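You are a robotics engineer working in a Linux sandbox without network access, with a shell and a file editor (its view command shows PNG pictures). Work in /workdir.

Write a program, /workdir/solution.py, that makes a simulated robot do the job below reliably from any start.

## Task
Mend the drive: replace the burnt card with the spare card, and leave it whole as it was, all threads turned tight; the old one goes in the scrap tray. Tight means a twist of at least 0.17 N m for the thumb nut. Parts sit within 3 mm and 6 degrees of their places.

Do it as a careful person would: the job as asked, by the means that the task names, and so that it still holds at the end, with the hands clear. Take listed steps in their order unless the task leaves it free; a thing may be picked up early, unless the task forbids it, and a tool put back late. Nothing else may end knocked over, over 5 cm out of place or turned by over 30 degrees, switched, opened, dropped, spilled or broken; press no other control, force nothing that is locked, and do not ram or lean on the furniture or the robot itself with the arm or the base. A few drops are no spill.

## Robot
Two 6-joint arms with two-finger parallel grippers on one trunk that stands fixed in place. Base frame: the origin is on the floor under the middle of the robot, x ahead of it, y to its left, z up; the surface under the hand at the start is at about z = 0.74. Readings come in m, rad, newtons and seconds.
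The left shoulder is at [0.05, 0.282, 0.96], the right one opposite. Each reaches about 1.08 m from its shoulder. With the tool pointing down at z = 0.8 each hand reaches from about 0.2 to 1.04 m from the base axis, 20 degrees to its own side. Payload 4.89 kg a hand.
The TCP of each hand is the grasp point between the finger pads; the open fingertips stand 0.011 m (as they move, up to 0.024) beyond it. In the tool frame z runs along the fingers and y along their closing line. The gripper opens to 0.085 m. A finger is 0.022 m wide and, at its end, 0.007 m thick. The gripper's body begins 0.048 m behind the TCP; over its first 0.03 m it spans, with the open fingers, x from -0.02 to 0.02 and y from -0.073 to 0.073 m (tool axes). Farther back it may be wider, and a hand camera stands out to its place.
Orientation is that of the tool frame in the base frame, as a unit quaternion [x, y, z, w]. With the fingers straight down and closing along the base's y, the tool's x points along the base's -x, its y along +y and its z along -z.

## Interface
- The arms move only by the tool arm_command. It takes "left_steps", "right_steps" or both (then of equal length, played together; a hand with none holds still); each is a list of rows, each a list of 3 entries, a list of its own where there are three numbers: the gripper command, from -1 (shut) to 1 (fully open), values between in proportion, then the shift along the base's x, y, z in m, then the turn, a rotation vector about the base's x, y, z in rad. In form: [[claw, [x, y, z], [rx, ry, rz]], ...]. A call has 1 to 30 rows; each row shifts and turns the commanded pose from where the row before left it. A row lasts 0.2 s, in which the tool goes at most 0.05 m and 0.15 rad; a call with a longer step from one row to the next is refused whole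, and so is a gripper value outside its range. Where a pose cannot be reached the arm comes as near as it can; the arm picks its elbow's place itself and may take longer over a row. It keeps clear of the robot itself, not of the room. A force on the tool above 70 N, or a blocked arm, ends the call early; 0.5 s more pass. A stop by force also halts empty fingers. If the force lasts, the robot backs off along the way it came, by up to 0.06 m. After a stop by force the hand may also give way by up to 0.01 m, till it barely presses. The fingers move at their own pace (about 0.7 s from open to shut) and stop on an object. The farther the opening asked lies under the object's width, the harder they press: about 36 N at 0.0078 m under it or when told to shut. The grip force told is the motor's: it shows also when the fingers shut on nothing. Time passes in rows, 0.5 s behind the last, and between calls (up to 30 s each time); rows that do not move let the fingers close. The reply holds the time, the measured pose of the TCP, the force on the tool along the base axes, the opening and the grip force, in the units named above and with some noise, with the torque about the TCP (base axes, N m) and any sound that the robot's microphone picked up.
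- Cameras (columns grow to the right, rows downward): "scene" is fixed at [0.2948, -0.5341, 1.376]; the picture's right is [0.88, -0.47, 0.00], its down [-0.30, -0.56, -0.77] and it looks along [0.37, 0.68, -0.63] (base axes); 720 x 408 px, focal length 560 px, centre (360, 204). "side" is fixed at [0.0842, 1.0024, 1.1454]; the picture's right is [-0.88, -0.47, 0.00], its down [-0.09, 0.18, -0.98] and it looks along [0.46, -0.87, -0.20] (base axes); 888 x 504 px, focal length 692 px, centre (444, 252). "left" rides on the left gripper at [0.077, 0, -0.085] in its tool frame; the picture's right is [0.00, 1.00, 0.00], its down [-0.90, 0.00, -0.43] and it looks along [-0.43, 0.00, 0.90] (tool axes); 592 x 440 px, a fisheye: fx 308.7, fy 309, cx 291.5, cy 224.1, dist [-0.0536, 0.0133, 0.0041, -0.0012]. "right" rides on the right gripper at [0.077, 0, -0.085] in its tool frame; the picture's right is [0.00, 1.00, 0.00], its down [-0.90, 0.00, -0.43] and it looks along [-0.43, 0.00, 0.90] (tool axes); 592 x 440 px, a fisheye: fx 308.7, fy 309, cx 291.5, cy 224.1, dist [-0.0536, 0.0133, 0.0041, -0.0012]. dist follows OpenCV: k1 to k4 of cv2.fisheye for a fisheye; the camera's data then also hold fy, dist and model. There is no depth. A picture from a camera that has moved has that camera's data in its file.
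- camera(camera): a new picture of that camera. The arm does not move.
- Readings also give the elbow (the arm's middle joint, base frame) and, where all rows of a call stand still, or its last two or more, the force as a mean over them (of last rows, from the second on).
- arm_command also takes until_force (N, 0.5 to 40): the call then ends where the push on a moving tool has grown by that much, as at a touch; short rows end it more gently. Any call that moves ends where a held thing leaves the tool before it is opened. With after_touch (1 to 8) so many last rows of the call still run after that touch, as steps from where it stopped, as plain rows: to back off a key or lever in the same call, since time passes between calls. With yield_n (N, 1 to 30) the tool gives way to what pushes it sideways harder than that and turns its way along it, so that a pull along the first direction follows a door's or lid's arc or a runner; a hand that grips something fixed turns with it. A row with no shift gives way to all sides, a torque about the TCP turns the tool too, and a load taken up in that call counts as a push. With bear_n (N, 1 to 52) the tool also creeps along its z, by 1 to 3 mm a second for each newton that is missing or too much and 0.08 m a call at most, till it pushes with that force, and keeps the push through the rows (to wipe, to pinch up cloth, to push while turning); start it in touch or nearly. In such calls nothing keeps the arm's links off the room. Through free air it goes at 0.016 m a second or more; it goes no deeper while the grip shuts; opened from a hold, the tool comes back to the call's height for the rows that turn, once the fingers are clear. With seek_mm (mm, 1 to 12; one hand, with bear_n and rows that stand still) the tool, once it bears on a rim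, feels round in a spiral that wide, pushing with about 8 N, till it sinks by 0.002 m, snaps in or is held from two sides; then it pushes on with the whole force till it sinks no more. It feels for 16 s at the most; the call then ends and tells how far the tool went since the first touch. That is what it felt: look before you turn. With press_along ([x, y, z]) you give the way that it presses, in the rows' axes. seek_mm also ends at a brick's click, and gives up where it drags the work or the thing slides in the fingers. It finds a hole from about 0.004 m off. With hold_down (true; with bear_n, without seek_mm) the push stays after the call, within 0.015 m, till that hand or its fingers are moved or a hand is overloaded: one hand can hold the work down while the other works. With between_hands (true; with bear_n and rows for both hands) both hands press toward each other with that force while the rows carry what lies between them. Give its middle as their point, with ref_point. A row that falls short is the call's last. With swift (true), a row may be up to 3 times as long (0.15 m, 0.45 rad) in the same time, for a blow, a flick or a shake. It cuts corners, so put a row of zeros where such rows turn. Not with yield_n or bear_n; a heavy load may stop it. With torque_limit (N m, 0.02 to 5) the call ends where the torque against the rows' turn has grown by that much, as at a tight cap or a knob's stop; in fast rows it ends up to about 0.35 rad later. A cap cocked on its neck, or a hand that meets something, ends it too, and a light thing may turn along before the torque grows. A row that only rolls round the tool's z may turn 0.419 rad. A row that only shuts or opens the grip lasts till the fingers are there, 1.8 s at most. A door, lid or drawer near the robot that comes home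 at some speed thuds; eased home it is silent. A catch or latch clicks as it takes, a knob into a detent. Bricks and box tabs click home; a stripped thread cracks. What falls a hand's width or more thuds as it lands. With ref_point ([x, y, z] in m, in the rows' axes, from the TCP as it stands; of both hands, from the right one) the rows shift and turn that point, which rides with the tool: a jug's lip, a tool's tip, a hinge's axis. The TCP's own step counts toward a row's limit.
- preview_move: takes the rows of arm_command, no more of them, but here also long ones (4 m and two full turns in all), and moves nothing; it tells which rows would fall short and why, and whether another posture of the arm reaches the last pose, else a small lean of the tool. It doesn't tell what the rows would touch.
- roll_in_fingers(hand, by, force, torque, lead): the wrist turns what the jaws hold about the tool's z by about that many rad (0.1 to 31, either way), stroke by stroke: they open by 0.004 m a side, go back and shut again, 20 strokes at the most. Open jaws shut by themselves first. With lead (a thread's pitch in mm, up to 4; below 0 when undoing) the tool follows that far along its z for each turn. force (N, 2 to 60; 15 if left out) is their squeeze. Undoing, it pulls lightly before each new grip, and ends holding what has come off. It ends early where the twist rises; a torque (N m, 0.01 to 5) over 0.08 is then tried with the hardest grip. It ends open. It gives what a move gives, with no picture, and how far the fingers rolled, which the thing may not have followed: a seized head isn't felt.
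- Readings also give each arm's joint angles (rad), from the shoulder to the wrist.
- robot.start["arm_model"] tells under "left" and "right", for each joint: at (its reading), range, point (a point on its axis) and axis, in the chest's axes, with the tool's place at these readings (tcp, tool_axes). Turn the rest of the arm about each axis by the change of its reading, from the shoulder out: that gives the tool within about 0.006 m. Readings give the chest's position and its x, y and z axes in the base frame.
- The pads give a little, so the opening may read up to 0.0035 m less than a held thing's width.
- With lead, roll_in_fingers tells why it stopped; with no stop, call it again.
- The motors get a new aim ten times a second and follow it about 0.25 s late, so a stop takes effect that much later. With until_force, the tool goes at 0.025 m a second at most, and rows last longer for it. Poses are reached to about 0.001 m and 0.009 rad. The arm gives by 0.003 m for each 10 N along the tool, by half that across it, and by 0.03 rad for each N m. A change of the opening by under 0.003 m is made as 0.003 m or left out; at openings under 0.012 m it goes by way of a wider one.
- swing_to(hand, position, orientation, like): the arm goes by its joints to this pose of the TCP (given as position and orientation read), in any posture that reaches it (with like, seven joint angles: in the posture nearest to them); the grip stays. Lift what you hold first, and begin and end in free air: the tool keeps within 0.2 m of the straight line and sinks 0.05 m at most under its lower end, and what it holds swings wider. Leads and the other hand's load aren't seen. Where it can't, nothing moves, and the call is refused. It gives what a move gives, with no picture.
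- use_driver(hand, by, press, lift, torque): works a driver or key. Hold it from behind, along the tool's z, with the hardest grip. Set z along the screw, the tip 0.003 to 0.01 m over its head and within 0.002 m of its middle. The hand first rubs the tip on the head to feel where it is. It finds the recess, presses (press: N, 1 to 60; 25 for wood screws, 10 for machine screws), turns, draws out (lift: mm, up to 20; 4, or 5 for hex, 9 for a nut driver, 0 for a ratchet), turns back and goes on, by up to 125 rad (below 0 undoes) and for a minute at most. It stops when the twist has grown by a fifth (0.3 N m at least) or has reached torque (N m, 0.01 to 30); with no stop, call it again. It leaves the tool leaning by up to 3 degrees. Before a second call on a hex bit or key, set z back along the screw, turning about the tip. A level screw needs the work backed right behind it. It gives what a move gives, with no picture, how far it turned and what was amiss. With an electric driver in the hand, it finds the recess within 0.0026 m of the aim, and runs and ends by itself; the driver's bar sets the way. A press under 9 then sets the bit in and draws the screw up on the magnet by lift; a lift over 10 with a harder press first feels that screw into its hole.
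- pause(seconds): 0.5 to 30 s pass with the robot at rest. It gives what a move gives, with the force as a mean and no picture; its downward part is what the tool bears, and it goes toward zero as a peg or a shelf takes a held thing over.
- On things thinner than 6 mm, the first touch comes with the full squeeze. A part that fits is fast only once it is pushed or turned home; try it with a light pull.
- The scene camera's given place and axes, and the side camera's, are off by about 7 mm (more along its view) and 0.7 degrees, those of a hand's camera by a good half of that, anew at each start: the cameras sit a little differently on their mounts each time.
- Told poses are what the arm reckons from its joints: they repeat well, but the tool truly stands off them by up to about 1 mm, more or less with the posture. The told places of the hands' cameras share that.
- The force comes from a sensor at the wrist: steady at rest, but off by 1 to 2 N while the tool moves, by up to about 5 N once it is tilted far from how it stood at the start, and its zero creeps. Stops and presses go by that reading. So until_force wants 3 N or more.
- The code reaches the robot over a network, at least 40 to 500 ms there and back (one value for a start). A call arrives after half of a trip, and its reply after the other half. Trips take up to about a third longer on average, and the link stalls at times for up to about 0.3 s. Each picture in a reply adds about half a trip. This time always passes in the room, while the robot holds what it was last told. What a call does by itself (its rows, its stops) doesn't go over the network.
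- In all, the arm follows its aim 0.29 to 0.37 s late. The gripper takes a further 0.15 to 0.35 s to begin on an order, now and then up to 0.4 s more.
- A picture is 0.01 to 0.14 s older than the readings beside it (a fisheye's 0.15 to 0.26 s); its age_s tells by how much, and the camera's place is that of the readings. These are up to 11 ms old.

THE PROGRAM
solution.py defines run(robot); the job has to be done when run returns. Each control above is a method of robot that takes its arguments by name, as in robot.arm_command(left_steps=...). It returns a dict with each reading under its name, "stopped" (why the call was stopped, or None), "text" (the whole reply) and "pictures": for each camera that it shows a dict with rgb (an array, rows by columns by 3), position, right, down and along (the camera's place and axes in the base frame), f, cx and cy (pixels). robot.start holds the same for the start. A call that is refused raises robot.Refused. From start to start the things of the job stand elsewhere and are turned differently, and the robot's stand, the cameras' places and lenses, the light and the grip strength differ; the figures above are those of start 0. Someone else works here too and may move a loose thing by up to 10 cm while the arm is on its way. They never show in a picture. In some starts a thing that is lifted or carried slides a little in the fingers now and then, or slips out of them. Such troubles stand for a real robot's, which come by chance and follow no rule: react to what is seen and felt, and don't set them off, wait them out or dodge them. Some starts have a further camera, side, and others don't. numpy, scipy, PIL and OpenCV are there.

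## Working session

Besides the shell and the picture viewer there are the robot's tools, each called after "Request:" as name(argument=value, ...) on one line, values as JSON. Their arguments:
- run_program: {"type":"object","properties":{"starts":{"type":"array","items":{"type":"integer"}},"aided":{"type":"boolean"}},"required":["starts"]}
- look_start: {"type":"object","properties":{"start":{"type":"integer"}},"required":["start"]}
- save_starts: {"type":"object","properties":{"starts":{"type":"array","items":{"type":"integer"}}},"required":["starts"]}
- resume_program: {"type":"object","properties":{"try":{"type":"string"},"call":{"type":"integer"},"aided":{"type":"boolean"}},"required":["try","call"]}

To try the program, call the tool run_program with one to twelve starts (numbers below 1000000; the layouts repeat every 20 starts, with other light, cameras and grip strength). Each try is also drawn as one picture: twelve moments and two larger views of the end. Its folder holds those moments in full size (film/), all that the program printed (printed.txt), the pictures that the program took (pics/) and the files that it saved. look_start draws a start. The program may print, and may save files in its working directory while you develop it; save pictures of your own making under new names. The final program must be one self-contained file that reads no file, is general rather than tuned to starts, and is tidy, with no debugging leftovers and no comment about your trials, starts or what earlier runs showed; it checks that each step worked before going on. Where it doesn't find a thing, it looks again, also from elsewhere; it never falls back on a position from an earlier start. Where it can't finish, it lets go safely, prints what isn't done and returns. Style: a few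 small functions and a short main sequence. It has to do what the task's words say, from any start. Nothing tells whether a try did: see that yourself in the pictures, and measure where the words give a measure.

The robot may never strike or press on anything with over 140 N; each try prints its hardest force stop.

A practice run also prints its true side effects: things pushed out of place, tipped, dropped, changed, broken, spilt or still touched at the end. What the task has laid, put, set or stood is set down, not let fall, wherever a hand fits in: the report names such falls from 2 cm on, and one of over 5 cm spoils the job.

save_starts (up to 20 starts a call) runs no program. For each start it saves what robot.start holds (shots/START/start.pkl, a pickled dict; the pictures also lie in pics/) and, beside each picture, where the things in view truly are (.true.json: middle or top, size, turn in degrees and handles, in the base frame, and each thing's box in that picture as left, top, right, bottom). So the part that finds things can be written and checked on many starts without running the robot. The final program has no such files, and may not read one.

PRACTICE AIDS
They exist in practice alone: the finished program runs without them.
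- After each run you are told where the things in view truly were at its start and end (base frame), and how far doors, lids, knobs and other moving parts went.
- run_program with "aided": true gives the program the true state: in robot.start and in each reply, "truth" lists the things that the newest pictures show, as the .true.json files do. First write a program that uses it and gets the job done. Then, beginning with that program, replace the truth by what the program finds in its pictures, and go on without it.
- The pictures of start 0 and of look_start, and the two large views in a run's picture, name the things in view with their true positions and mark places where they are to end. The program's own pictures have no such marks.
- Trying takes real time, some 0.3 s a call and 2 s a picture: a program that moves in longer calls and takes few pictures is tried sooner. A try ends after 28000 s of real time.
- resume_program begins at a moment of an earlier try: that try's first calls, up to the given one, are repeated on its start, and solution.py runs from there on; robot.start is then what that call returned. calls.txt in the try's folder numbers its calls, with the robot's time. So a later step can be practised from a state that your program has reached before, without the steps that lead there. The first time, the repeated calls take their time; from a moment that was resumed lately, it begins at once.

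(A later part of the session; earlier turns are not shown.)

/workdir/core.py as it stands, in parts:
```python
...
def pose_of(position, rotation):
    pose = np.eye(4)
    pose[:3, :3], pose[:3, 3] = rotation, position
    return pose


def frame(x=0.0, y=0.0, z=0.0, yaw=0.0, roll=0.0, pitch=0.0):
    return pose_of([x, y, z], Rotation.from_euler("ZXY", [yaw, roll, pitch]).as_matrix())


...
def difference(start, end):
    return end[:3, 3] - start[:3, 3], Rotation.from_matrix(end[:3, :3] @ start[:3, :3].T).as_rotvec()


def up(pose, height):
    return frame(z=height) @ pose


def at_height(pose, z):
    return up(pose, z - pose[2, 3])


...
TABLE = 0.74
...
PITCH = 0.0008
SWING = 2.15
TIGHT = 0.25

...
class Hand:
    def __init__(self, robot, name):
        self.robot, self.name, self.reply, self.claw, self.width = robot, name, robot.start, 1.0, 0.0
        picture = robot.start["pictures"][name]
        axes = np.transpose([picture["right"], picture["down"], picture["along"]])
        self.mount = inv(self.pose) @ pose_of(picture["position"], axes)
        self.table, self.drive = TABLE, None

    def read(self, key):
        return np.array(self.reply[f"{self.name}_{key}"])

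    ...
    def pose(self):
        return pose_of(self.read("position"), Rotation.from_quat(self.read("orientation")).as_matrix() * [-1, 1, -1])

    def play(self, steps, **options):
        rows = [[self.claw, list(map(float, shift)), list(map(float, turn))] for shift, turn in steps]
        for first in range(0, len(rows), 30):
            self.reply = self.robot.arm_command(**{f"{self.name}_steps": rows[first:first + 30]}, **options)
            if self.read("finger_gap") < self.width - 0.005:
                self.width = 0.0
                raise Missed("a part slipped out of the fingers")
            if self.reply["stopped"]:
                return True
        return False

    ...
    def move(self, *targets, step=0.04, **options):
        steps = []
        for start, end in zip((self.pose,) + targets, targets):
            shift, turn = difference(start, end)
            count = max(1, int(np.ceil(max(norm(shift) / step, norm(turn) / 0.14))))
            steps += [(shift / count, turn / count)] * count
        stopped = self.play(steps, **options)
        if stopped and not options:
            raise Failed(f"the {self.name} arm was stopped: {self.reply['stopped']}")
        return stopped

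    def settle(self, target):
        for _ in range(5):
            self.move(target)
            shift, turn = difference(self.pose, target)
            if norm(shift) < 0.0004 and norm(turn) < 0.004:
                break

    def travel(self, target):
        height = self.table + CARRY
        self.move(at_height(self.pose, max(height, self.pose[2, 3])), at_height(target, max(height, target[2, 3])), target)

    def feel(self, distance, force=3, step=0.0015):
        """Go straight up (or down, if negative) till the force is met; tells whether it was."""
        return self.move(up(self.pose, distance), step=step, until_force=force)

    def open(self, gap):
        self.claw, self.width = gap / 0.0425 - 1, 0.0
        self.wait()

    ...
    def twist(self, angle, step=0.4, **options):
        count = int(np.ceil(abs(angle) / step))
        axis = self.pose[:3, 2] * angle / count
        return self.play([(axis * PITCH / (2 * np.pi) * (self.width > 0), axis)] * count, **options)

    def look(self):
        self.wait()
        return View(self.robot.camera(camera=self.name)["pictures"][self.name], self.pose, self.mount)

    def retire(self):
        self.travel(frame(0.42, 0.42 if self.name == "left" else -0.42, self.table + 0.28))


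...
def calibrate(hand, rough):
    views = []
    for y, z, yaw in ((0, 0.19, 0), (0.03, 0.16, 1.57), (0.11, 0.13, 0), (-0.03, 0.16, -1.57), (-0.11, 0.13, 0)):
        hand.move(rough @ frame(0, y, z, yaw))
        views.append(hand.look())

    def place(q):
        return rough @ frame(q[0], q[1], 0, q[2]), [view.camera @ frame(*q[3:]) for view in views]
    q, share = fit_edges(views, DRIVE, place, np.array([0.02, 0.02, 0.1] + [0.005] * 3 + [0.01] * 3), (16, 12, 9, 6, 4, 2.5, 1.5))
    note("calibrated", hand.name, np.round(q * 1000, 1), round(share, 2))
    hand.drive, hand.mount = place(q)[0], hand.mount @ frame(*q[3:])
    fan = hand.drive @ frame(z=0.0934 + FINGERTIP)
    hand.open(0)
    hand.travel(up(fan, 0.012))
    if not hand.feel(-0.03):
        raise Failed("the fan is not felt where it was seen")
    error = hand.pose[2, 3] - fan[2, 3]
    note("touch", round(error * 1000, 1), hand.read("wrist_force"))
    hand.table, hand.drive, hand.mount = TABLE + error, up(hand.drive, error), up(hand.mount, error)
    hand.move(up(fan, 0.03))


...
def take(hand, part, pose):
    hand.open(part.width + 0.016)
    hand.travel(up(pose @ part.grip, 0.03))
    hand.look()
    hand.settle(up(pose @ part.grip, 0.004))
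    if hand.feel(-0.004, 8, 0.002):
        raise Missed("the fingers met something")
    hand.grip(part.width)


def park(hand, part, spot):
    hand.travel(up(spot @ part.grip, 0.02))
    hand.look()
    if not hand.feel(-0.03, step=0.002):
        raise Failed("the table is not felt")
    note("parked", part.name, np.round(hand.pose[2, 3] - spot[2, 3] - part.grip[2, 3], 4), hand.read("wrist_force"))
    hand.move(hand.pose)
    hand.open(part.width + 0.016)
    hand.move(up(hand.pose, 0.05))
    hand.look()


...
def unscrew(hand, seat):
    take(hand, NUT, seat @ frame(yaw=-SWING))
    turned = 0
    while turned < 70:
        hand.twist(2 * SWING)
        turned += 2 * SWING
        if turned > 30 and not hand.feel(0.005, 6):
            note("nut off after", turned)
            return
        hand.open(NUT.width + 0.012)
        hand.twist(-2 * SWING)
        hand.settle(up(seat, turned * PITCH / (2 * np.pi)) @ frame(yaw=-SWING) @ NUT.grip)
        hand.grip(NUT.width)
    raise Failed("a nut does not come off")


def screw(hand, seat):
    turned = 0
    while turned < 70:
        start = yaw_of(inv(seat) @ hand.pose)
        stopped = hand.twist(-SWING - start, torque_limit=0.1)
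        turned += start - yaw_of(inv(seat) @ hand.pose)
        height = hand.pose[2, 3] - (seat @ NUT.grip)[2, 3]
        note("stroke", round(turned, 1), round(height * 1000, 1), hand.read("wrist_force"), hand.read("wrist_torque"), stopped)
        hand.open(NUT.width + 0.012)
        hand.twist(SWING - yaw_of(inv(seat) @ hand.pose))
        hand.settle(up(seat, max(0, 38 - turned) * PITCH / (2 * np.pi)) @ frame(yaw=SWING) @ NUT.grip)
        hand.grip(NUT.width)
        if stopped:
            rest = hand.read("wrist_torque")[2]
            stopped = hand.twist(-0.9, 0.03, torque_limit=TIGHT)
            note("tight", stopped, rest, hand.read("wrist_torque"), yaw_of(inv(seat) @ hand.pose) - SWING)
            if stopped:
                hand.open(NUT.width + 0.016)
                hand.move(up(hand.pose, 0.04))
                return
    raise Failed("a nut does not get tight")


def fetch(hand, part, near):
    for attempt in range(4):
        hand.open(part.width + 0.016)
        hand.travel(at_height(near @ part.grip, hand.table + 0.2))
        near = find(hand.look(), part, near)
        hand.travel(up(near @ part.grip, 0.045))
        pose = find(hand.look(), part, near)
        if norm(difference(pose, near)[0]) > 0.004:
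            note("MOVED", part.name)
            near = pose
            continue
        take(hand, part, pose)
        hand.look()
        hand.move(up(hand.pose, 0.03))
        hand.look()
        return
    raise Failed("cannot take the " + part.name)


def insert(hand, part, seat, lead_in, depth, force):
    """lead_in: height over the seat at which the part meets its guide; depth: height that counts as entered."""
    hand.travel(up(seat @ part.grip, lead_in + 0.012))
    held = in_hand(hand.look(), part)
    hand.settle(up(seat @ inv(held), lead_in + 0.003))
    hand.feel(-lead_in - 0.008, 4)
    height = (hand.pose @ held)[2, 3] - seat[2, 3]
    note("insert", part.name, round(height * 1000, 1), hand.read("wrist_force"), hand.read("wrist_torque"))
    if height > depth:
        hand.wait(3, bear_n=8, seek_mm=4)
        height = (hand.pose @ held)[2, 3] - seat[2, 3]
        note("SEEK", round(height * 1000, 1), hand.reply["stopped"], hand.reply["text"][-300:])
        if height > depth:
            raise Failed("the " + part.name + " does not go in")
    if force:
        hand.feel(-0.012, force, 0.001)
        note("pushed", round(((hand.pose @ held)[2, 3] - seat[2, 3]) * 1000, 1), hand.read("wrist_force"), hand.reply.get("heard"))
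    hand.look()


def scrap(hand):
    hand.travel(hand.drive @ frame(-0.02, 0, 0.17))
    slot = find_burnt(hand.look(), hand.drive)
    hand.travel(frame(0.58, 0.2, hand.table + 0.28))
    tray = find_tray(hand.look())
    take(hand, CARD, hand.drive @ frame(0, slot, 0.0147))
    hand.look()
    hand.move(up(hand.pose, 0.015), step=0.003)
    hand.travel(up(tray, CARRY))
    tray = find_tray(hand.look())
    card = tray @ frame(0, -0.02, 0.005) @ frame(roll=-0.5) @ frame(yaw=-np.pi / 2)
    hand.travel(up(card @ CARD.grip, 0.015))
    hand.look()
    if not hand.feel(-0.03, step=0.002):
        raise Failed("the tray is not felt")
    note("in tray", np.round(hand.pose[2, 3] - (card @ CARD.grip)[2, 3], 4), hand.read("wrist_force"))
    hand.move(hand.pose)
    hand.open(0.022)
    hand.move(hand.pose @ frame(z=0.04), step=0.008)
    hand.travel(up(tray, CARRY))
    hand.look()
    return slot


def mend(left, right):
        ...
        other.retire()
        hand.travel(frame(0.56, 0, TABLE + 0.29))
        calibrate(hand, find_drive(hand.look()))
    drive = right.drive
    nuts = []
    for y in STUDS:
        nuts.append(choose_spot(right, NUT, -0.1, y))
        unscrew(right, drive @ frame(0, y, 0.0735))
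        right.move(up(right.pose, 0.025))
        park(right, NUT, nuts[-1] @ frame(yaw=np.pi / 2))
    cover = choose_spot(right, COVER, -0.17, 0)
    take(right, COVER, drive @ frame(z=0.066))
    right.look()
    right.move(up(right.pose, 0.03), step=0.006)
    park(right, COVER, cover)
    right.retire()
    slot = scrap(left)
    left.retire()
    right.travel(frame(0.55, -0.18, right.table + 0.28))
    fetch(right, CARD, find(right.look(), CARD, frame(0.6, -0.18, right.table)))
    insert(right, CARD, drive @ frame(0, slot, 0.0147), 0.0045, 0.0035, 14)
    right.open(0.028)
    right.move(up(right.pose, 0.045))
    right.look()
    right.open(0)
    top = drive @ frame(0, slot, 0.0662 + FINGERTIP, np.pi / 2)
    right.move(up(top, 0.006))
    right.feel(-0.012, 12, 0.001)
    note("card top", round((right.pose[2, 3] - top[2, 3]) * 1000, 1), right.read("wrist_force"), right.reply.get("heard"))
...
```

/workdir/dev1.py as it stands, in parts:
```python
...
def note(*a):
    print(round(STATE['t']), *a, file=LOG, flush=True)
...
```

```bash
cd /workdir && python3 - <<'EOF'
s=open('core.py').read()
def rep(a,b):
    global s
    assert s.count(a)==1,(a,s.count(a)); s=s.replace(a,b)
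rep('''def up(pose, height):''','''def stepped(pose, shift, turn):
    return pose_of(pose[:3, 3] + shift, Rotation.from_rotvec(turn).as_matrix() @ pose[:3, :3])


def up(pose, height):''')
rep("self.table, self.drive = TABLE, None","self.aim, self.table, self.drive = self.pose, TABLE, None")
rep('''        rows = [[self.claw, list(map(float, shift)), list(map(float, turn))] for shift, turn in steps]
        for first in range(0, len(rows), 30):
            self.reply = self.robot.arm_command(**{f"{self.name}_steps": rows[first:first + 30]}, **options)
''','''        for first in range(0, len(steps), 30):
            rows = [[self.claw, shift.tolist(), turn.tolist()] for shift, turn in steps[first:first + 30]]
            self.reply = self.robot.arm_command(**{f"{self.name}_steps": rows}, **options)
            for _, shift, turn in rows:
                self.aim = stepped(self.aim, shift, turn)
            shift, turn = difference(self.pose, self.aim)
            if self.reply["stopped"]:
                shift, turn = shift * (abs(shift) < 0.001), turn * (abs(turn) < 0.01)
            self.aim = stepped(self.pose, shift.clip(-0.0006, 0.0006), turn.clip(-0.005, 0.005))
''')
rep("zip((self.pose,) + targets, targets)","zip((self.aim,) + targets, targets)")
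rep('''        for _ in range(5):
            self.move(target)
            shift, turn = difference(self.pose, target)
            if norm(shift) < 0.0004 and norm(turn) < 0.004:
                break
''','''        for _ in range(3):
            self.move(target)
            shift, turn = difference(self.aim, target)
            if norm(shift) < 0.0002 and norm(turn) < 0.002:
                break
''')
rep("self.move(at_height(self.pose, max(height, self.pose[2, 3]))","self.move(at_height(self.aim, max(height, self.aim[2, 3]))")
rep("self.move(up(self.pose, distance), step","self.move(up(self.aim, distance), step")
rep("axis = self.pose[:3, 2] * angle / count","axis = self.aim[:3, 2] * angle / count")
rep('frame(0.42, 0.42 if self.name == "left" else -0.42, self.table + 0.28)','frame(0.5, 0.46 if self.name == "left" else -0.46, self.table + 0.32)')
rep('''    hand.look()
    hand.settle(up(pose @ part.grip, 0.004))
    if hand.feel(-0.004, 8, 0.002):''','''    if hand.move(pose @ part.grip, step=0.004, until_force=6):''')
rep("hand.travel(up(pose @ part.grip, 0.03))\n","hand.travel(up(pose @ part.grip, 0.04))\n")
s=s.replace("    hand.move(hand.pose)\n","")
rep("hand.settle(up(seat, turned * PITCH","hand.move(up(seat, turned * PITCH")
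rep("hand.settle(up(seat, max(0, 38","hand.move(up(seat, max(0, 38")
rep("hand.feel(-lead_in - 0.008, 4)","note('aligned', np.round(np.r_[difference(seat, hand.pose @ held)] * 1000, 1))\n    hand.feel(-lead_in - 0.008, 7)")
rep("0.0045, 0.0035, 14)","0.0055, 0.0045, 14)")
rep("TIGHT = 0.25","TIGHT = 0.29")
rep('''        hand.travel(up(near @ part.grip, 0.045))''','''        hand.travel(up(near @ part.grip, 0.04))''')
rep('''    hand.open(part.width + 0.016)
    hand.travel(up(pose @ part.grip, 0.04))
''','''    hand.open(part.width + 0.016)
    above = up(pose @ part.grip, 0.04)
    hand.travel(above) if norm(difference(hand.aim, above)[0]) > 0.01 else hand.move(above)
''')
rep('''hand.reply["stopped"], hand.reply["text"][-300:])''','''hand.reply["stopped"], np.round(np.r_[difference(seat, hand.pose @ held)] * 1000, 1))''')
s=s.replace("up(hand.pose, 0.0","up(hand.aim, 0.0").replace("up(right.pose, 0.0","up(right.aim, 0.0").replace("hand.move(hand.pose @ frame","hand.move(hand.aim @ frame")
open('core.py','w').write(s)
EOF
cat core.py dev1.py > solution.py; python3 -c "import ast;ast.parse(open('solution.py').read())"
```

```text
(no output)
```

Request:
run_program(starts=[21,22,23,24,25,26,27,29,30,35,36,37], aided=true)

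```text
start 21: the program ran to its end; ended at 189 s after 105 calls; force stops 0; side effects: none; picture: runs/014_start21/film.png
truly, at the start (base frame, m): fan cover middle [0.609, 0.1, 0.82], turned -90.0 degrees; red card middle [0.604, 0.169, 0.78], turned -90.0 degrees; red card middle [0.604, 0.123, 0.78], turned -90.0 degrees; red card middle [0.604, 0.077, 0.78], turned -90.0 degrees; spare card middle [0.492, -0.074, 0.77], turned -115.0 degrees; thumb nut middle [0.609, 0.21, 0.82], turned -90.0 degrees; thumb nut middle [0.609, -0.01, 0.82], turned -90.0 degrees; burnt card middle [0.604, 0.031, 0.78], turned -90.0 degrees; scrap tray top [0.651, 0.291, 0.744], turned -38.0 degrees; card holder middle [0.497, -0.076, 0.751], turned -115.0 degrees; scrap tray middle [0.651, 0.291, 0.754], turned -38.0 degrees
truly, at the end (base frame, m): fan cover middle [0.609, 0.1, 0.82], turned -90.0 degrees; red card middle [0.604, 0.169, 0.78], turned -90.0 degrees; red card middle [0.604, 0.123, 0.78], turned -90.0 degrees; red card middle [0.604, 0.077, 0.78], turned -90.0 degrees; spare card middle [0.492, -0.074, 0.77], turned -115.0 degrees; thumb nut middle [0.609, 0.21, 0.82], turned -90.0 degrees; thumb nut middle [0.434, 0.013, 0.746], turned 177.0 degrees; burnt card middle [0.604, 0.031, 0.78], turned -90.0 degrees; scrap tray top [0.651, 0.291, 0.744], turned -38.0 degrees; card holder middle [0.497, -0.076, 0.751], turned -115.0 degrees; scrap tray middle [0.651, 0.291, 0.754], turned -38.0 degrees
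Not done: Missed('a part slipped out of the fingers') 182.9

start 22: the program ran to its end; ended at 697 s after 426 calls; force stops 0; side effects: none; picture: runs/014_start22/film.png
truly, at the start (base frame, m): fan cover middle [0.709, 0.0, 0.82], turned -90.0 degrees; red card middle [0.704, 0.069, 0.78], turned -90.0 degrees; red card middle [0.704, 0.023, 0.78], turned -90.0 degrees; red card middle [0.704, -0.023, 0.78], turned -90.0 degrees; spare card middle [0.605, -0.144, 0.77], turned -91.0 degrees; thumb nut middle [0.709, 0.11, 0.82], turned -90.0 degrees; thumb nut middle [0.709, -0.11, 0.82], turned -90.0 degrees; burnt card middle [0.704, -0.069, 0.78], turned -90.0 degrees; scrap tray top [0.694, 0.23, 0.744], turned -90.0 degrees; scrap tray middle [0.694, 0.23, 0.754], turned -90.0 degrees; card holder middle [0.61, -0.144, 0.751], turned -91.0 degrees; leaflet middle [0.888, -0.046, 0.873], turned -89.0 degrees
truly, at the end (base frame, m): fan cover middle [0.709, 0.0, 0.82], turned -90.0 degrees; red card middle [0.704, 0.069, 0.78], turned -90.0 degrees; red card middle [0.704, 0.023, 0.78], turned -90.0 degrees; red card middle [0.704, -0.023, 0.78], turned -90.0 degrees; spare card middle [0.704, -0.068, 0.78], turned -90.0 degrees; thumb nut middle [0.709, 0.11, 0.82], turned -89.0 degrees; thumb nut middle [0.709, -0.11, 0.82], turned -90.0 degrees; burnt card middle [0.692, 0.232, 0.75], turned -178.0 degrees; scrap tray top [0.694, 0.23, 0.744], turned -90.0 degrees; scrap tray middle [0.694, 0.23, 0.754], turned -90.0 degrees
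done 697.0

start 23: the program ran to its end; ended at 702 s after 426 calls; force stops 0; side effects: none; picture: runs/014_start23/film.png
truly, at the start (base frame, m): fan cover middle [0.659, 0.05, 0.82], turned -90.0 degrees; red card middle [0.654, 0.119, 0.78], turned -90.0 degrees; red card middle [0.654, 0.073, 0.78], turned -90.0 degrees; red card middle [0.654, 0.027, 0.78], turned -90.0 degrees; spare card middle [0.541, -0.106, 0.77], turned -59.0 degrees; thumb nut middle [0.659, 0.16, 0.82], turned -90.0 degrees; thumb nut middle [0.659, -0.06, 0.82], turned -90.0 degrees; burnt card middle [0.654, -0.019, 0.78], turned -90.0 degrees; scrap tray top [0.677, 0.248, 0.744], turned 88.0 degrees; scrap tray middle [0.677, 0.248, 0.754], turned 88.0 degrees; card holder middle [0.546, -0.103, 0.751], turned -59.0 degrees
truly, at the end (base frame, m): fan cover middle [0.659, 0.051, 0.82], turned -90.0 degrees; red card middle [0.654, 0.119, 0.78], turned -90.0 degrees; red card middle [0.654, 0.073, 0.78], turned -90.0 degrees; red card middle [0.654, 0.027, 0.78], turned -90.0 degrees; spare card middle [0.654, -0.019, 0.78], turned -90.0 degrees; thumb nut middle [0.659, 0.16, 0.82], turned -89.0 degrees; thumb nut middle [0.659, -0.06, 0.82], turned -91.0 degrees; burnt card middle [0.674, 0.252, 0.75], turned 176.0 degrees; scrap tray top [0.677, 0.248, 0.744], turned 88.0 degrees; scrap tray middle [0.677, 0.248, 0.754], turned 88.0 degrees
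done 701.7

start 24: the program ran to its end; ended at 615 s after 362 calls; force stops 0; side effects: none; picture: runs/014_start24/film.png
truly, at the start (base frame, m): fan cover middle [0.659, 0.0, 0.82], turned -90.0 degrees; red card middle [0.654, 0.069, 0.78], turned -90.0 degrees; red card middle [0.654, 0.023, 0.78], turned -90.0 degrees; red card middle [0.654, -0.023, 0.78], turned -90.0 degrees; spare card middle [0.615, -0.207, 0.77], turned -91.0 degrees; thumb nut middle [0.659, 0.11, 0.82], turned -90.0 degrees; thumb nut middle [0.659, -0.11, 0.82], turned -90.0 degrees; burnt card middle [0.654, -0.069, 0.78], turned -90.0 degrees; scrap tray top [0.644, 0.23, 0.744], turned -90.0 degrees; card holder middle [0.621, -0.207, 0.751], turned -91.0 degrees; scrap tray middle [0.644, 0.23, 0.754], turned -90.0 degrees
truly, at the end (base frame, m): fan cover middle [0.659, -0.001, 0.82], turned -90.0 degrees; red card middle [0.654, 0.069, 0.78], turned -90.0 degrees; red card middle [0.654, 0.023, 0.78], turned -90.0 degrees; red card middle [0.654, -0.023, 0.78], turned -90.0 degrees; spare card middle [0.654, -0.069, 0.78], turned -90.0 degrees; thumb nut middle [0.474, 0.126, 0.746], turned -65.0 degrees; thumb nut middle [0.659, -0.11, 0.82], turned -92.0 degrees; burnt card middle [0.644, 0.233, 0.75], turned 176.0 degrees; scrap tray top [0.644, 0.23, 0.744], turned -90.0 degrees; scrap tray middle [0.644, 0.23, 0.754], turned -90.0 degrees; leaflet middle [0.905, 0.029, 0.873], turned -101.0 degrees; card holder middle [0.619, -0.207, 0.751], turned -91.0 degrees
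Not done: Missed('the fingers did not close on the part') 608.4

start 25: the program ran to its end; ended at 703 s after 426 calls; force stops 0; side effects: none; picture: runs/014_start25/film.png
truly, at the start (base frame, m): fan cover middle [0.609, -0.05, 0.82], turned -90.0 degrees; red card middle [0.604, 0.019, 0.78], turned -90.0 degrees; red card middle [0.604, -0.027, 0.78], turned -90.0 degrees; red card middle [0.604, -0.073, 0.78], turned -90.0 degrees; spare card middle [0.654, -0.267, 0.77], turned -94.0 degrees; thumb nut middle [0.609, 0.06, 0.82], turned -90.0 degrees; thumb nut middle [0.609, -0.16, 0.82], turned -90.0 degrees; burnt card middle [0.604, -0.119, 0.78], turned -90.0 degrees; scrap tray top [0.594, 0.18, 0.744], turned -90.0 degrees; scrap tray middle [0.594, 0.18, 0.754], turned -90.0 degrees; card holder middle [0.66, -0.268, 0.751], turned -94.0 degrees; leaflet middle [0.84, -0.111, 0.873], turned -83.0 degrees
truly, at the end (base frame, m): fan cover middle [0.609, -0.049, 0.82], turned -90.0 degrees; red card middle [0.604, 0.019, 0.78], turned -90.0 degrees; red card middle [0.604, -0.027, 0.78], turned -90.0 degrees; red card middle [0.604, -0.073, 0.78], turned -90.0 degrees; spare card middle [0.604, -0.119, 0.78], turned -90.0 degrees; thumb nut middle [0.609, 0.06, 0.82], turned -102.0 degrees; thumb nut middle [0.609, -0.16, 0.82], turned -87.0 degrees; burnt card middle [0.592, 0.178, 0.75], turned 173.0 degrees; scrap tray top [0.594, 0.18, 0.744], turned -90.0 degrees; card holder middle [0.659, -0.268, 0.751], turned -94.0 degrees; scrap tray middle [0.594, 0.18, 0.754], turned -90.0 degrees
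done 703.1

start 26: the program ran to its end; ended at 759 s after 428 calls; force stops 0; side effects: none; picture: runs/014_start26/film.png
truly, at the start (base frame, m): fan cover middle [0.609, 0.0, 0.82], turned -90.0 degrees; red card middle [0.604, 0.069, 0.78], turned -90.0 degrees; red card middle [0.604, 0.023, 0.78], turned -90.0 degrees; red card middle [0.604, -0.023, 0.78], turned -90.0 degrees; spare card middle [0.72, -0.182, 0.77], turned -66.0 degrees; thumb nut middle [0.609, 0.11, 0.82], turned -90.0 degrees; thumb nut middle [0.609, -0.11, 0.82], turned -90.0 degrees; burnt card middle [0.604, -0.069, 0.78], turned -90.0 degrees; scrap tray top [0.594, 0.23, 0.744], turned -90.0 degrees; scrap tray middle [0.594, 0.23, 0.754], turned -90.0 degrees; card holder middle [0.725, -0.18, 0.751], turned -66.0 degrees; leaflet middle [0.922, -0.034, 0.873], turned -84.0 degrees
truly, at the end (base frame, m): fan cover middle [0.609, 0.001, 0.82], turned -90.0 degrees; red card middle [0.604, 0.069, 0.78], turned -90.0 degrees; red card middle [0.604, 0.023, 0.78], turned -90.0 degrees; red card middle [0.604, -0.023, 0.78], turned -90.0 degrees; spare card middle [0.604, -0.069, 0.78], turned -90.0 degrees; thumb nut middle [0.609, 0.11, 0.82], turned -88.0 degrees; thumb nut middle [0.609, -0.11, 0.82], turned -90.0 degrees; burnt card middle [0.591, 0.23, 0.75], turned 172.0 degrees; scrap tray top [0.594, 0.23, 0.744], turned -90.0 degrees; scrap tray middle [0.594, 0.23, 0.754], turned -90.0 degrees
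done 759.4

start 27: the program ran to its end; ended at 751 s after 426 calls; force stops 0; side effects: none; picture: runs/014_start27/film.png
truly, at the start (base frame, m): fan cover middle [0.609, 0.0, 0.82], turned -90.0 degrees; red card middle [0.604, 0.069, 0.78], turned -90.0 degrees; red card middle [0.604, 0.023, 0.78], turned -90.0 degrees; red card middle [0.604, -0.023, 0.78], turned -90.0 degrees; spare card middle [0.51, -0.179, 0.77], turned -59.0 degrees; thumb nut middle [0.609, 0.11, 0.82], turned -90.0 degrees; thumb nut middle [0.609, -0.11, 0.82], turned -90.0 degrees; burnt card middle [0.604, -0.069, 0.78], turned -90.0 degrees; scrap tray top [0.617, 0.203, 0.744], turned 158.0 degrees; card holder middle [0.515, -0.176, 0.751], turned -59.0 degrees; scrap tray middle [0.617, 0.203, 0.754], turned 158.0 degrees
truly, at the end (base frame, m): fan cover middle [0.609, 0.0, 0.82], turned -90.0 degrees; red card middle [0.604, 0.069, 0.78], turned -90.0 degrees; red card middle [0.604, 0.023, 0.78], turned -90.0 degrees; red card middle [0.604, -0.023, 0.78], turned -90.0 degrees; spare card middle [0.604, -0.069, 0.78], turned -90.0 degrees; thumb nut middle [0.609, 0.11, 0.82], turned -88.0 degrees; thumb nut middle [0.609, -0.11, 0.82], turned -91.0 degrees; burnt card middle [0.616, 0.206, 0.75], turned -175.0 degrees; scrap tray top [0.617, 0.203, 0.744], turned 159.0 degrees; card holder middle [0.515, -0.176, 0.751], turned -59.0 degrees; scrap tray middle [0.617, 0.203, 0.754], turned 159.0 degrees
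done 751.2

start 29: the program ran to its end; ended at 286 s after 165 calls; force stops 0; side effects: none; picture: runs/014_start29/film.png
truly, at the start (base frame, m): fan cover middle [0.559, -0.05, 0.82], turned -90.0 degrees; red card middle [0.554, 0.019, 0.78], turned -90.0 degrees; red card middle [0.554, -0.027, 0.78], turned -90.0 degrees; red card middle [0.554, -0.073, 0.78], turned -90.0 degrees; spare card middle [0.423, -0.173, 0.77], turned -98.0 degrees; thumb nut middle [0.559, 0.06, 0.82], turned -90.0 degrees; thumb nut middle [0.559, -0.16, 0.82], turned -90.0 degrees; burnt card middle [0.554, -0.119, 0.78], turned -90.0 degrees; scrap tray top [0.544, 0.18, 0.744], turned -90.0 degrees; scrap tray middle [0.544, 0.18, 0.754], turned -90.0 degrees; card holder middle [0.428, -0.174, 0.751], turned -98.0 degrees; leaflet middle [0.784, -0.022, 0.873], turned -107.0 degrees
truly, at the end (base frame, m): fan cover middle [0.559, -0.05, 0.82], turned -90.0 degrees; red card middle [0.554, 0.019, 0.78], turned -90.0 degrees; red card middle [0.554, -0.027, 0.78], turned -90.0 degrees; red card middle [0.554, -0.073, 0.78], turned -90.0 degrees; spare card middle [0.423, -0.173, 0.77], turned -98.0 degrees; thumb nut middle [0.456, 0.062, 0.746], turned -75.0 degrees; thumb nut middle [0.459, -0.104, 0.746], turned -66.0 degrees; burnt card middle [0.554, -0.119, 0.78], turned -90.0 degrees; scrap tray top [0.544, 0.18, 0.744], turned -90.0 degrees; scrap tray middle [0.544, 0.18, 0.754], turned -90.0 degrees; card holder middle [0.428, -0.174, 0.751], turned -98.0 degrees; leaflet middle [0.784, -0.022, 0.873], turned -107.0 degrees
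Not done: Missed('a part slipped out of the fingers') 280.9

start 30: the program ran to its end; ended at 420 s after 269 calls; force stops 0; side effects: none; picture: runs/014_start30/film.png
truly, at the start (base frame, m): fan cover middle [0.609, -0.05, 0.82], turned -90.0 degrees; red card middle [0.604, 0.019, 0.78], turned -90.0 degrees; red card middle [0.604, -0.027, 0.78], turned -90.0 degrees; red card middle [0.604, -0.073, 0.78], turned -90.0 degrees; spare card middle [0.453, -0.271, 0.77], turned -111.0 degrees; thumb nut middle [0.609, 0.06, 0.82], turned -90.0 degrees; thumb nut middle [0.609, -0.16, 0.82], turned -90.0 degrees; burnt card middle [0.604, -0.119, 0.78], turned -90.0 degrees; scrap tray top [0.65, 0.138, 0.744], turned -15.0 degrees; scrap tray middle [0.65, 0.138, 0.754], turned -15.0 degrees; card holder middle [0.458, -0.273, 0.751], turned -111.0 degrees
truly, at the end (base frame, m): fan cover middle [0.439, -0.049, 0.753], turned -90.0 degrees; red card middle [0.604, 0.019, 0.78], turned -90.0 degrees; red card middle [0.604, -0.027, 0.78], turned -90.0 degrees; red card middle [0.604, -0.073, 0.78], turned -90.0 degrees; spare card middle [0.603, -0.119, 0.78], turned -90.0 degrees; thumb nut middle [0.509, 0.06, 0.746], turned -64.0 degrees; thumb nut middle [0.509, -0.16, 0.746], turned -65.0 degrees; burnt card middle [0.65, 0.139, 0.75], turned -180.0 degrees; scrap tray top [0.65, 0.138, 0.744], turned -15.0 degrees; card holder middle [0.458, -0.273, 0.751], turned -111.0 degrees; scrap tray middle [0.65, 0.138, 0.754], turned -15.0 degrees; leaflet middle [0.893, -0.142, 0.873], turned -82.0 degrees
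Not done: Missed('a part slipped out of the fingers') 415.1

start 35: the program ran to its end; ended at 281 s after 165 calls; force stops 0; side effects: none; picture: runs/014_start35/film.png
truly, at the start (base frame, m): fan cover middle [0.609, -0.1, 0.82], turned -90.0 degrees; red card middle [0.604, -0.031, 0.78], turned -90.0 degrees; red card middle [0.604, -0.077, 0.78], turned -90.0 degrees; red card middle [0.604, -0.123, 0.78], turned -90.0 degrees; spare card middle [0.645, -0.332, 0.77], turned -127.0 degrees; thumb nut middle [0.609, 0.01, 0.82], turned -90.0 degrees; thumb nut middle [0.609, -0.21, 0.82], turned -90.0 degrees; burnt card middle [0.604, -0.169, 0.78], turned -90.0 degrees; scrap tray top [0.594, 0.13, 0.744], turned -90.0 degrees; card holder middle [0.649, -0.336, 0.751], turned -127.0 degrees; scrap tray middle [0.594, 0.13, 0.754], turned -90.0 degrees; leaflet middle [0.842, 0.007, 0.873], turned -87.0 degrees
truly, at the end (base frame, m): fan cover middle [0.609, -0.1, 0.82], turned -90.0 degrees; red card middle [0.604, -0.031, 0.78], turned -90.0 degrees; red card middle [0.604, -0.077, 0.78], turned -90.0 degrees; red card middle [0.604, -0.123, 0.78], turned -90.0 degrees; spare card middle [0.645, -0.332, 0.77], turned -127.0 degrees; thumb nut middle [0.608, 0.008, 0.831], turned -39.0 degrees; thumb nut middle [0.509, -0.211, 0.746], turned -72.0 degrees; burnt card middle [0.604, -0.169, 0.78], turned -90.0 degrees; scrap tray top [0.594, 0.13, 0.744], turned -90.0 degrees; scrap tray middle [0.594, 0.13, 0.754], turned -90.0 degrees; leaflet middle [0.842, 0.007, 0.873], turned -87.0 degrees; card holder middle [0.649, -0.336, 0.751], turned -127.0 degrees
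Not done: Missed('a part slipped out of the fingers') 276.2

start 36: the program ran to its end; ended at 796 s after 434 calls; force stops 0; side effects: none; picture: runs/014_start36/film.png
truly, at the start (base frame, m): fan cover middle [0.609, -0.05, 0.82], turned -90.0 degrees; red card middle [0.604, 0.019, 0.78], turned -90.0 degrees; red card middle [0.604, -0.027, 0.78], turned -90.0 degrees; red card middle [0.604, -0.073, 0.78], turned -90.0 degrees; spare card middle [0.703, -0.128, 0.77], turned -97.0 degrees; thumb nut middle [0.609, 0.06, 0.82], turned -90.0 degrees; thumb nut middle [0.609, -0.16, 0.82], turned -90.0 degrees; burnt card middle [0.604, -0.119, 0.78], turned -90.0 degrees; scrap tray top [0.584, 0.148, 0.744], turned -170.0 degrees; card holder middle [0.708, -0.128, 0.751], turned -97.0 degrees; scrap tray middle [0.584, 0.148, 0.754], turned -170.0 degrees; leaflet middle [0.881, 0.059, 0.873], turned -95.0 degrees
truly, at the end (base frame, m): fan cover middle [0.609, -0.05, 0.82], turned -90.0 degrees; red card middle [0.604, 0.019, 0.78], turned -90.0 degrees; red card middle [0.604, -0.027, 0.78], turned -90.0 degrees; red card middle [0.604, -0.073, 0.78], turned -90.0 degrees; spare card middle [0.604, -0.119, 0.78], turned -90.0 degrees; thumb nut middle [0.609, 0.06, 0.82], turned -91.0 degrees; thumb nut middle [0.609, -0.16, 0.82], turned -89.0 degrees; burnt card middle [0.582, 0.152, 0.75], turned 173.0 degrees; scrap tray top [0.584, 0.148, 0.744], turned -170.0 degrees; scrap tray middle [0.584, 0.148, 0.754], turned -170.0 degrees
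done 796.3

start 37: the program ran to its end; ended at 797 s after 426 calls; force stops 0; side effects: none; picture: runs/014_start37/film.png
truly, at the start (base frame, m): fan cover middle [0.609, 0.05, 0.82], turned -90.0 degrees; red card middle [0.604, 0.119, 0.78], turned -90.0 degrees; red card middle [0.604, 0.073, 0.78], turned -90.0 degrees; red card middle [0.604, 0.027, 0.78], turned -90.0 degrees; spare card middle [0.448, -0.029, 0.77], turned -120.0 degrees; thumb nut middle [0.609, 0.16, 0.82], turned -90.0 degrees; thumb nut middle [0.609, -0.06, 0.82], turned -90.0 degrees; burnt card middle [0.604, -0.019, 0.78], turned -90.0 degrees; scrap tray top [0.614, 0.252, 0.744], turned -158.0 degrees; scrap tray middle [0.614, 0.252, 0.754], turned -158.0 degrees; card holder middle [0.453, -0.032, 0.751], turned -120.0 degrees; leaflet middle [0.845, 0.01, 0.873], turned -92.0 degrees
truly, at the end (base frame, m): fan cover middle [0.609, 0.05, 0.82], turned -90.0 degrees; red card middle [0.604, 0.119, 0.78], turned -90.0 degrees; red card middle [0.604, 0.073, 0.78], turned -90.0 degrees; red card middle [0.604, 0.027, 0.78], turned -90.0 degrees; spare card middle [0.604, -0.019, 0.78], turned -90.0 degrees; thumb nut middle [0.609, 0.16, 0.82], turned -90.0 degrees; thumb nut middle [0.609, -0.06, 0.82], turned -88.0 degrees; burnt card middle [0.611, 0.263, 0.75], turned -175.0 degrees; scrap tray top [0.614, 0.252, 0.744], turned -158.0 degrees; scrap tray middle [0.614, 0.252, 0.754], turned -158.0 degrees
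done 797.2
```

```bash
cd /workdir; for s in 21 24 29 30 35; do echo == $s; grep -v -E '^  |^$|stroke' runs/014_start$s/log.txt | tail -12 | cut -c1-260; done; echo; grep -h -E "SLID|MOVED|SEEK" runs/014_start*/log.txt | cut -c1-220
```

```text
== 21
67 look 11_r_calibrate 
67 calibrated right [-3.3  3.4  1.5 -1.3  1.3  5.4  1.3 -1.2  4.6] 0.81
75 touch 0.6 [0.6 0.1 0.7]
79 look 12_r_choose_spot 
180 nut off after 38.699999999999996
183 heard thud
183 STOPPED stopped in row 6 (right hand): the held thing left the tool; the commanded pose is now the measured one
183 Traceback (most recent call last):
<run_path>.Missed: a part slipped out of the fingers
186 look 13_r_run 
188 look 14_r_run 
188 [{'name': 'fan cover', 'centre': [0.609, 0.1, 0.82], 'size': [0.244, 0.052, 0.027], 'yaw': -90.0, 'tilt': 0, 'foot_top_z': [0.806, 0.833]}, {'name': 'spare card', 'centre': [0.492, -0.074, 0.77], 'size': [0.04, 0.012, 0.052], 'yaw': -115.0, 'tilt': 1, 'foo
== 24
480 look 46_r_insert ('thumb nut', [-0.0, 0.3, -20.1], 1)
481 aligned [-0.5 -0.1 20.5  2.  -2.   1.8]
484 insert thumb nut 5.2 [-0.1 -0.1  1.5] [0.01 0.02 0.01]
485 look 47_r_insert ('thumb nut', [0.1, -0.0, -19.6], 0)
589 tight True 0.01 [ 0.   -0.1  -0.22] -0.016384306742690757
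598 look 48_r_fetch 
602 look 49_r_fetch 
608 Traceback (most recent call last):
<run_path>.Missed: the fingers did not close on the part
611 look 50_r_run 
614 look 51_r_run 
614 [{'name': 'fan cover', 'centre': [0.659, -0.001, 0.82], 'size': [0.244, 0.052, 0.027], 'yaw': -90.0, 'tilt': 0, 'foot_top_z': [0.806, 0.833]}, {'name': 'spare card', 'centre': [0.654, -0.069, 0.78], 'size': [0.04, 0.012, 0.052], 'yaw': -90.0, 'tilt': 1, 'f
== 29
172 look 13_r_park ('thumb nut', [0.0, -0.9, -20.2], 0)
175 parked thumb nut 0.0006 [0.6 0.2 0.1]
178 look 14_r_park 
183 look 15_r_choose_spot 
278 nut off after 38.699999999999996
281 heard thud
281 STOPPED stopped in row 9 (right hand): the held thing left the tool; the commanded pose is now the measured one
281 Traceback (most recent call last):
<run_path>.Missed: a part slipped out of the fingers
284 look 16_r_run 
286 look 17_r_run 
286 [{'name': 'fan cover', 'centre': [0.559, -0.05, 0.82], 'size': [0.244, 0.052, 0.027], 'yaw': -90.0, 'tilt': 0, 'foot_top_z': [0.806, 0.833]}, {'name': 'spare card', 'centre': [0.423, -0.173, 0.77], 'size': [0.04, 0.012, 0.052], 'yaw': -98.0, 'tilt': 1, 'fo
== 30
390 look 35_r_mend 
395 card top -0.6 [ 0.7 -0.7 10.8] None
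402 look 36_r_fetch 
404 look 37_r_fetch 
412 look 38_r_fetch ('fan cover', [0.1, 0.3, -17.8], 0)
414 look 39_r_fetch ('fan cover', [0.4, 0.0, -18.6], 0)
415 STOPPED stopped in row 5 (right hand): the held thing left the tool; the commanded pose is now the measured one
415 Traceback (most recent call last):
<run_path>.Missed: a part slipped out of the fingers
418 look 40_r_run 
420 look 41_r_run 
420 [{'name': 'fan cover', 'centre': [0.439, -0.049, 0.753], 'size': [0.244, 0.052, 0.027], 'yaw': -90.0, 'tilt': 0, 'foot_top_z': [0.74, 0.767]}, {'name': 'spare card', 'centre': [0.603, -0.119, 0.78], 'size': [0.04, 0.012, 0.052], 'yaw': -90.0, 'tilt': 1, 'f
== 35
165 nut off after 38.699999999999996
170 look 13_r_park ('thumb nut', [-0.7, 0.1, -19.9], 0)
173 parked thumb nut -0.0 [0.3 0.5 0.3]
176 look 14_r_park 
181 look 15_r_choose_spot 
275 nut off after 38.699999999999996
276 STOPPED stopped in row 1 (right hand): the held thing left the tool; the commanded pose is now the measured one
276 Traceback (most recent call last):
<run_path>.Missed: a part slipped out of the fingers
279 look 16_r_run 
281 look 17_r_run 
281 [{'name': 'fan cover', 'centre': [0.609, -0.1, 0.82], 'size': [0.244, 0.052, 0.027], 'yaw': -90.0, 'tilt': 0, 'foot_top_z': [0.806, 0.833]}, {'name': 'spare card', 'centre': [0.645, -0.332, 0.77], 'size': [0.04, 0.012, 0.052], 'yaw': -127.0, 'tilt': 1, 'fo

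386 SEEK 2.1 stopped in row 3 (right hand): it sank and bears again, or is held from two sides; the commanded pose is now the measured one [ 0.2 -0.3  2.1  0.   0.   5.5]
391 SEEK 0.7 stopped in row 3 (right hand): it sank and bears again, or is held from two sides; the commanded pose is now the measured one [  0.1  -0.    0.7   8.5 -14.1  14.1]
385 SEEK 3.2 stopped in row 3 (right hand): it sank and bears again, or is held from two sides; the commanded pose is now the measured one [ -0.   -0.3   3.2  18.4 -15.5  -1.8]
427 SEEK 3.0 stopped in row 3 (right hand): it sank and bears again, or is held from two sides; the commanded pose is now the measured one [  0.1  -0.9   3.   -0.  -22.6 -10.8]
418 SEEK 4.4 stopped in row 3 (right hand): it sank and bears again, or is held from two sides; the commanded pose is now the measured one [  0.1   0.2   4.4  15.5 -18.4  -1.7]
457 SLID [ 0.0006  0.0001 -0.0026] {'name': 'fan cover', 'centre': [0.61, 0.0, 0.849], 'size': [0.244, 0.052, 0.027], 'yaw': -90.0, 'tilt': 0, 'foot_top_z': [0.836, 0.863]}
383 SEEK 1.7 stopped in row 3 (right hand): it sank and bears again, or is held from two sides; the commanded pose is now the measured one [-0.  -0.   1.7  1.4 -7.1  0. ]
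426 SLID [ 0.0002  0.0003 -0.0027] {'name': 'spare card', 'centre': [0.604, -0.118, 0.796], 'size': [0.04, 0.012, 0.052], 'yaw': -90.0, 'tilt': 0, 'foot_top_z': [0.77, 0.822]}
442 SEEK 3.2 stopped in row 3 (right hand): it sank and bears again, or is held from two sides; the commanded pose is now the measured one [ -0.2  -1.3   3.2  21.2 -18.4  -5.8]
467 MOVED fan cover
447 SEEK 3.9 stopped in row 3 (right hand): it sank and bears again, or is held from two sides; the commanded pose is now the measured one [ -0.1   0.    3.9  18.4 -21.2   1. ]
```

```bash
cd /workdir && for s in 22 23 24 25 26 27 30 36 37; do echo == $s; grep -E 'aligned|insert |tight|pushed|card top|touch|off after' runs/014_start$s/log.txt | grep -v look| cut -d' ' -f2- | tr '\n' ';' | sed 's/  */ /g' | cut -c1-1200; echo; done
```

```text
== 22
touch -0.5 [ 0.1 -0.1 1.2];touch -0.1 [-0.6 -0.3 1.1];nut off after 38.699999999999996;nut off after 38.699999999999996;aligned [ 0.3 -0.1 8.9 0. -5.7 -0.1];insert spare card 6.9 [1. 0. 0.5] [0.01 0.05 0. ];pushed 0.9 [0.2 0. 1. ] None;card top -0.7 [ 0.6 -0.7 10.8] None;aligned [-0.1 0.4 23.3 4. 4. 1.9];insert fan cover 0.4 [-0.1 -0.1 0.6] [ 0.16 -0.01 0.02];aligned [-0.1 -0.1 21.3 -0. 6. 1.9];insert thumb nut 5.1 [-0.3 0.3 0.6] [0.02 0.02 0.04];tight True 0.01 [-0.02 -0.01 -0.09] -0.33116968483047193;aligned [-0.3 0.7 20.8 -0. 2. 5.9];insert thumb nut 6.0 [0.6 0.1 1.3] [-0.01 0.09 0.03];tight True 0.02 [-0.11 -0.03 0. ] -0.308362060743514;

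== 23
touch -0.8 [0.1 0. 1.4];touch -0.1 [-0.1 -0.2 0.2];nut off after 38.699999999999996;nut off after 38.699999999999996;aligned [ 0. 0.2 8.5 -2.8 -0. -0.1];insert spare card 5.6 [ 0.1 0.5 -0.2] [-0.09 -0.06 0.01];pushed -0.5 [ 0.2 0.9 -0.4] None;card top -0.7 [-0.3 -0.7 10.1] None;aligned [-0.1 0.3 23.3 2. -4. -0.1];insert fan cover 0.3 [-0.5 0.1 -0.6] [ 0.01 -0.06 0.01];aligned [-0.4 0.5 20.2 2. 0. -0.1];insert thumb nut 4.7 [ 0.3 -0.3 0. ] [0.03 0.01 0.01];tight True 0.01 [ 0. 0.01 -0.14] -0.38389255587403337;aligned [-0.3 -0.4 21. 4. 2. -0.1];insert thumb nut 4.8 [-0.8 0. 1. ] [-0.01 -0.01 0.01];tight True -0.01 [ 0.02 0.08 -0.06] -0.3082862122200618;

== 24
touch -0.3 [0.3 0.4 0.3];touch -0.3 [ 0. -0.3 0.1];nut off after 38.699999999999996;nut off after 38.699999999999996;aligned [-0.7 -0.6 8.8 0. 0. 2.6];insert spare card 4.4 [ 1.5 1.1 -1.1] [-0.07 0.07 -0.01];pushed 0.0 [0. 0. 0.7] snap;card top -0.7 [ 1.1 -0.1 10.2] None;aligned [-0.4 -0.1 23.1 2. -2. 1.8];insert fan cover 0.2 [ 0. 0.3 -0.8] [-0.03 0. 0.01];aligned [-0.5 -0.1 20.5 2. -2. 1.8];insert thumb nut 5.2 [-0.1 -0.1 1.5] [0.01 0.02 0.01];tight True 0.01 [ 0. -0.1 -0.22] -0.016384306742690757;

== 25
touch -0.3 [-0.3 -0.2 0.8];touch -0.9 [ 0.4 -0.5 0.7];nut off after 38.699999999999996;nut off after 38.699999999999996;aligned [ 0.2 -0.1 8.6 -1.4 4.2 -4.6];insert spare card 5.1 [-0.1 -0.1 -0.3] [0.02 0.04 0.1 ];pushed 1.0 [ 0.1 -0.5 1.7] snap;card top -0.3 [-0.1 0.2 11.2] None;aligned [-0.3 0.3 23.4 4. 0. -1.8];insert fan cover 0.2 [-0.9 -0.3 2.4] [-0.25 0. -0.06];aligned [-0.4 0.3 21.2 4. 0. -3.8];insert thumb nut 5.3 [ 0.2 -1. 1.3] [0.12 0.02 0.03];tight True -0.01 [ 0.14 -0.04 -0.16] -0.2755941473475725;aligned [-0.5 -0.2 21.1 -4. -4. -1.8];insert thumb nut 5.8 [ 0. -0.7 1.3] [0.05 0. 0. ];tight True 0.05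 [ 0.1 -0.05 -0.1 ] -0.10578797992804256;

== 26
touch -0.9 [0.3 0.2 1.7];touch -0.1 [0.2 0. 1.2];nut off after 38.699999999999996;nut off after 38.699999999999996;aligned [0.2 0. 8.7 0. 0. 0.5];insert spare card 6.5 [ 0.7 -0.3 -0.1] [-0.02 0.03 -0.01];pushed 0.3 [0.5 0. 0. ] snap;card top -0.9 [ 0.1 -1.8 10.7] None;aligned [-0.2 0.6 23.8 4. -4. -3.5];insert fan cover 0.9 [-0.6 0.7 1.5] [-0.29 -0.05 -0.03];aligned [-0.1 0.8 20. 4. -4. -3.5];insert thumb nut 5.7 [0.3 0.6 0.4] [-0.14 0.11 0. ];tight True -0.02 [-0.11 0.05 -0.26] -0.32054749923571;aligned [ 0.2 -0.5 21.3 -4. -2. -1.5];insert thumb nut 5.4 [0.9 0.1 1. ] [-0.01 0.08 -0.01];tight True -0.02 [ 0.01 0.07 -0.12] -0.3917816173516724;

== 27
touch -0.1 [ 0.8 -0.8 0.1];touch -0.1 [0.7 0. 1.7];nut off after 38.699999999999996;nut off after 38.699999999999996;aligned [ 0.8 0.7 9.1 -0. -2.8 -1.7];insert spare card 6.5 [-0.4 0.2 1.1] [-0.02 0.04 0.05];pushed 0.6 [0.6 0.3 0.2] snap;card top -0.4 [-0.5 -0.1 10.3] None;aligned [ 0.6 0.3 23.1 0. 0. -0.9];insert fan cover -0.0 [ 0.6 -0.4 0.6] [0.12 0.03 0. ];aligned [-0.1 -0.1 21. 2. -0. -0.9];insert thumb nut 5.0 [-0.6 -1.3 1.3] [ 0.22 -0.07 0.05];tight True 0.01 [ 0. 0.06 -0.12] -0.3811468168882046;aligned [ 0.3 -0.1 20.8 -0. -4. -0.9];insert thumb nut 4.2 [ 0.1 -0.5 1.6] [0.11 0.09 0.05];tight True 0.01 [ 0.05 0.07 -0.15] -0.29429660420049375;

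== 30
touch 0.0 [1.1 0.9 1.2];touch -0.2 [-0.1 0.4 0.5];nut off after 38.699999999999996;nut off after 38.699999999999996;aligned [-0. -0.2 8.7 1.4 1.4 0. ];insert spare card 5.1 [ 0.7 1. -0.7] [-0.11 0.09 0.02];pushed 0.5 [0.3 0.7 0.9] None;card top -0.6 [ 0.7 -0.7 10.8] None;

== 36
touch 0.0 [-0.3 0. 1.6];touch 0.2 [ 0.4 -0.4 0.2];nut off after 38.699999999999996;nut off after 38.699999999999996;aligned [ 0.4 0.1 9.2 -2.8 -0. -2.9];insert spare card 6.9 [0.5 1.1 1.7] [-0.12 0.07 0.02];pushed -0.1 [ 0.9 -0.1 0.5] snap;card top -0.7 [ 0.7 0.4 11.3] None;aligned [ 0.1 -0.2 23.6 -0. 2. -6.1];insert fan cover 0.3 [0.6 0. 0.1] [ 0.06 0.04 -0.01];aligned [ 0.4 0.4 20.6 -0. 2. 1.9];insert thumb nut 6.0 [ 0.6 0.5 -0.1] [-0.04 0.01 0.01];tight True 0.0 [-0.05 0.13 -0.12] -0.4207615431613274;aligned [-0.4 0.1 20.4 4. 0. -4.1];insert thumb nut 4.4 [0.6 0.1 0. ] [-0.04 0.14 -0.01];tight True -0.01 [-0.18 0.32 -0.11] -0.39670233239839314;

== 37
touch -0.2 [0.7 0.3 0.8];touch -0.3 [1.5 0.4 0.7];nut off after 38.699999999999996;nut off after 38.699999999999996;aligned [ 0.1 0.6 8.5 5.7 -2.8 -1.8];insert spare card 5.9 [0. 0.4 0.3] [-0.03 0.04 0.03];pushed 0.2 [1.1 1. 1.2] snap;card top -0.6 [-0.4 1.3 10. ] None;aligned [-0.1 -0. 24. 0. 2. -3. ];insert fan cover 0.7 [0.8 0.5 0. ] [0.15 0.17 0.02];aligned [-0.5 0.4 20.8 0. 2. 3. ];insert thumb nut 5.0 [0.3 0.1 0.6] [-0.08 0.09 -0.01];tight True -0.02 [-0.07 0.1 -0.24] -0.2899739937949133;aligned [ 0.3 -0.4 20.9 -2. -2. 3. ];insert thumb nut 5.1 [ 0.4 -0.7 0.1] [0.17 0.07 0.01];tight True 0.0 [-0.05 0.07 -0.12] -0.3727831745972059;
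```

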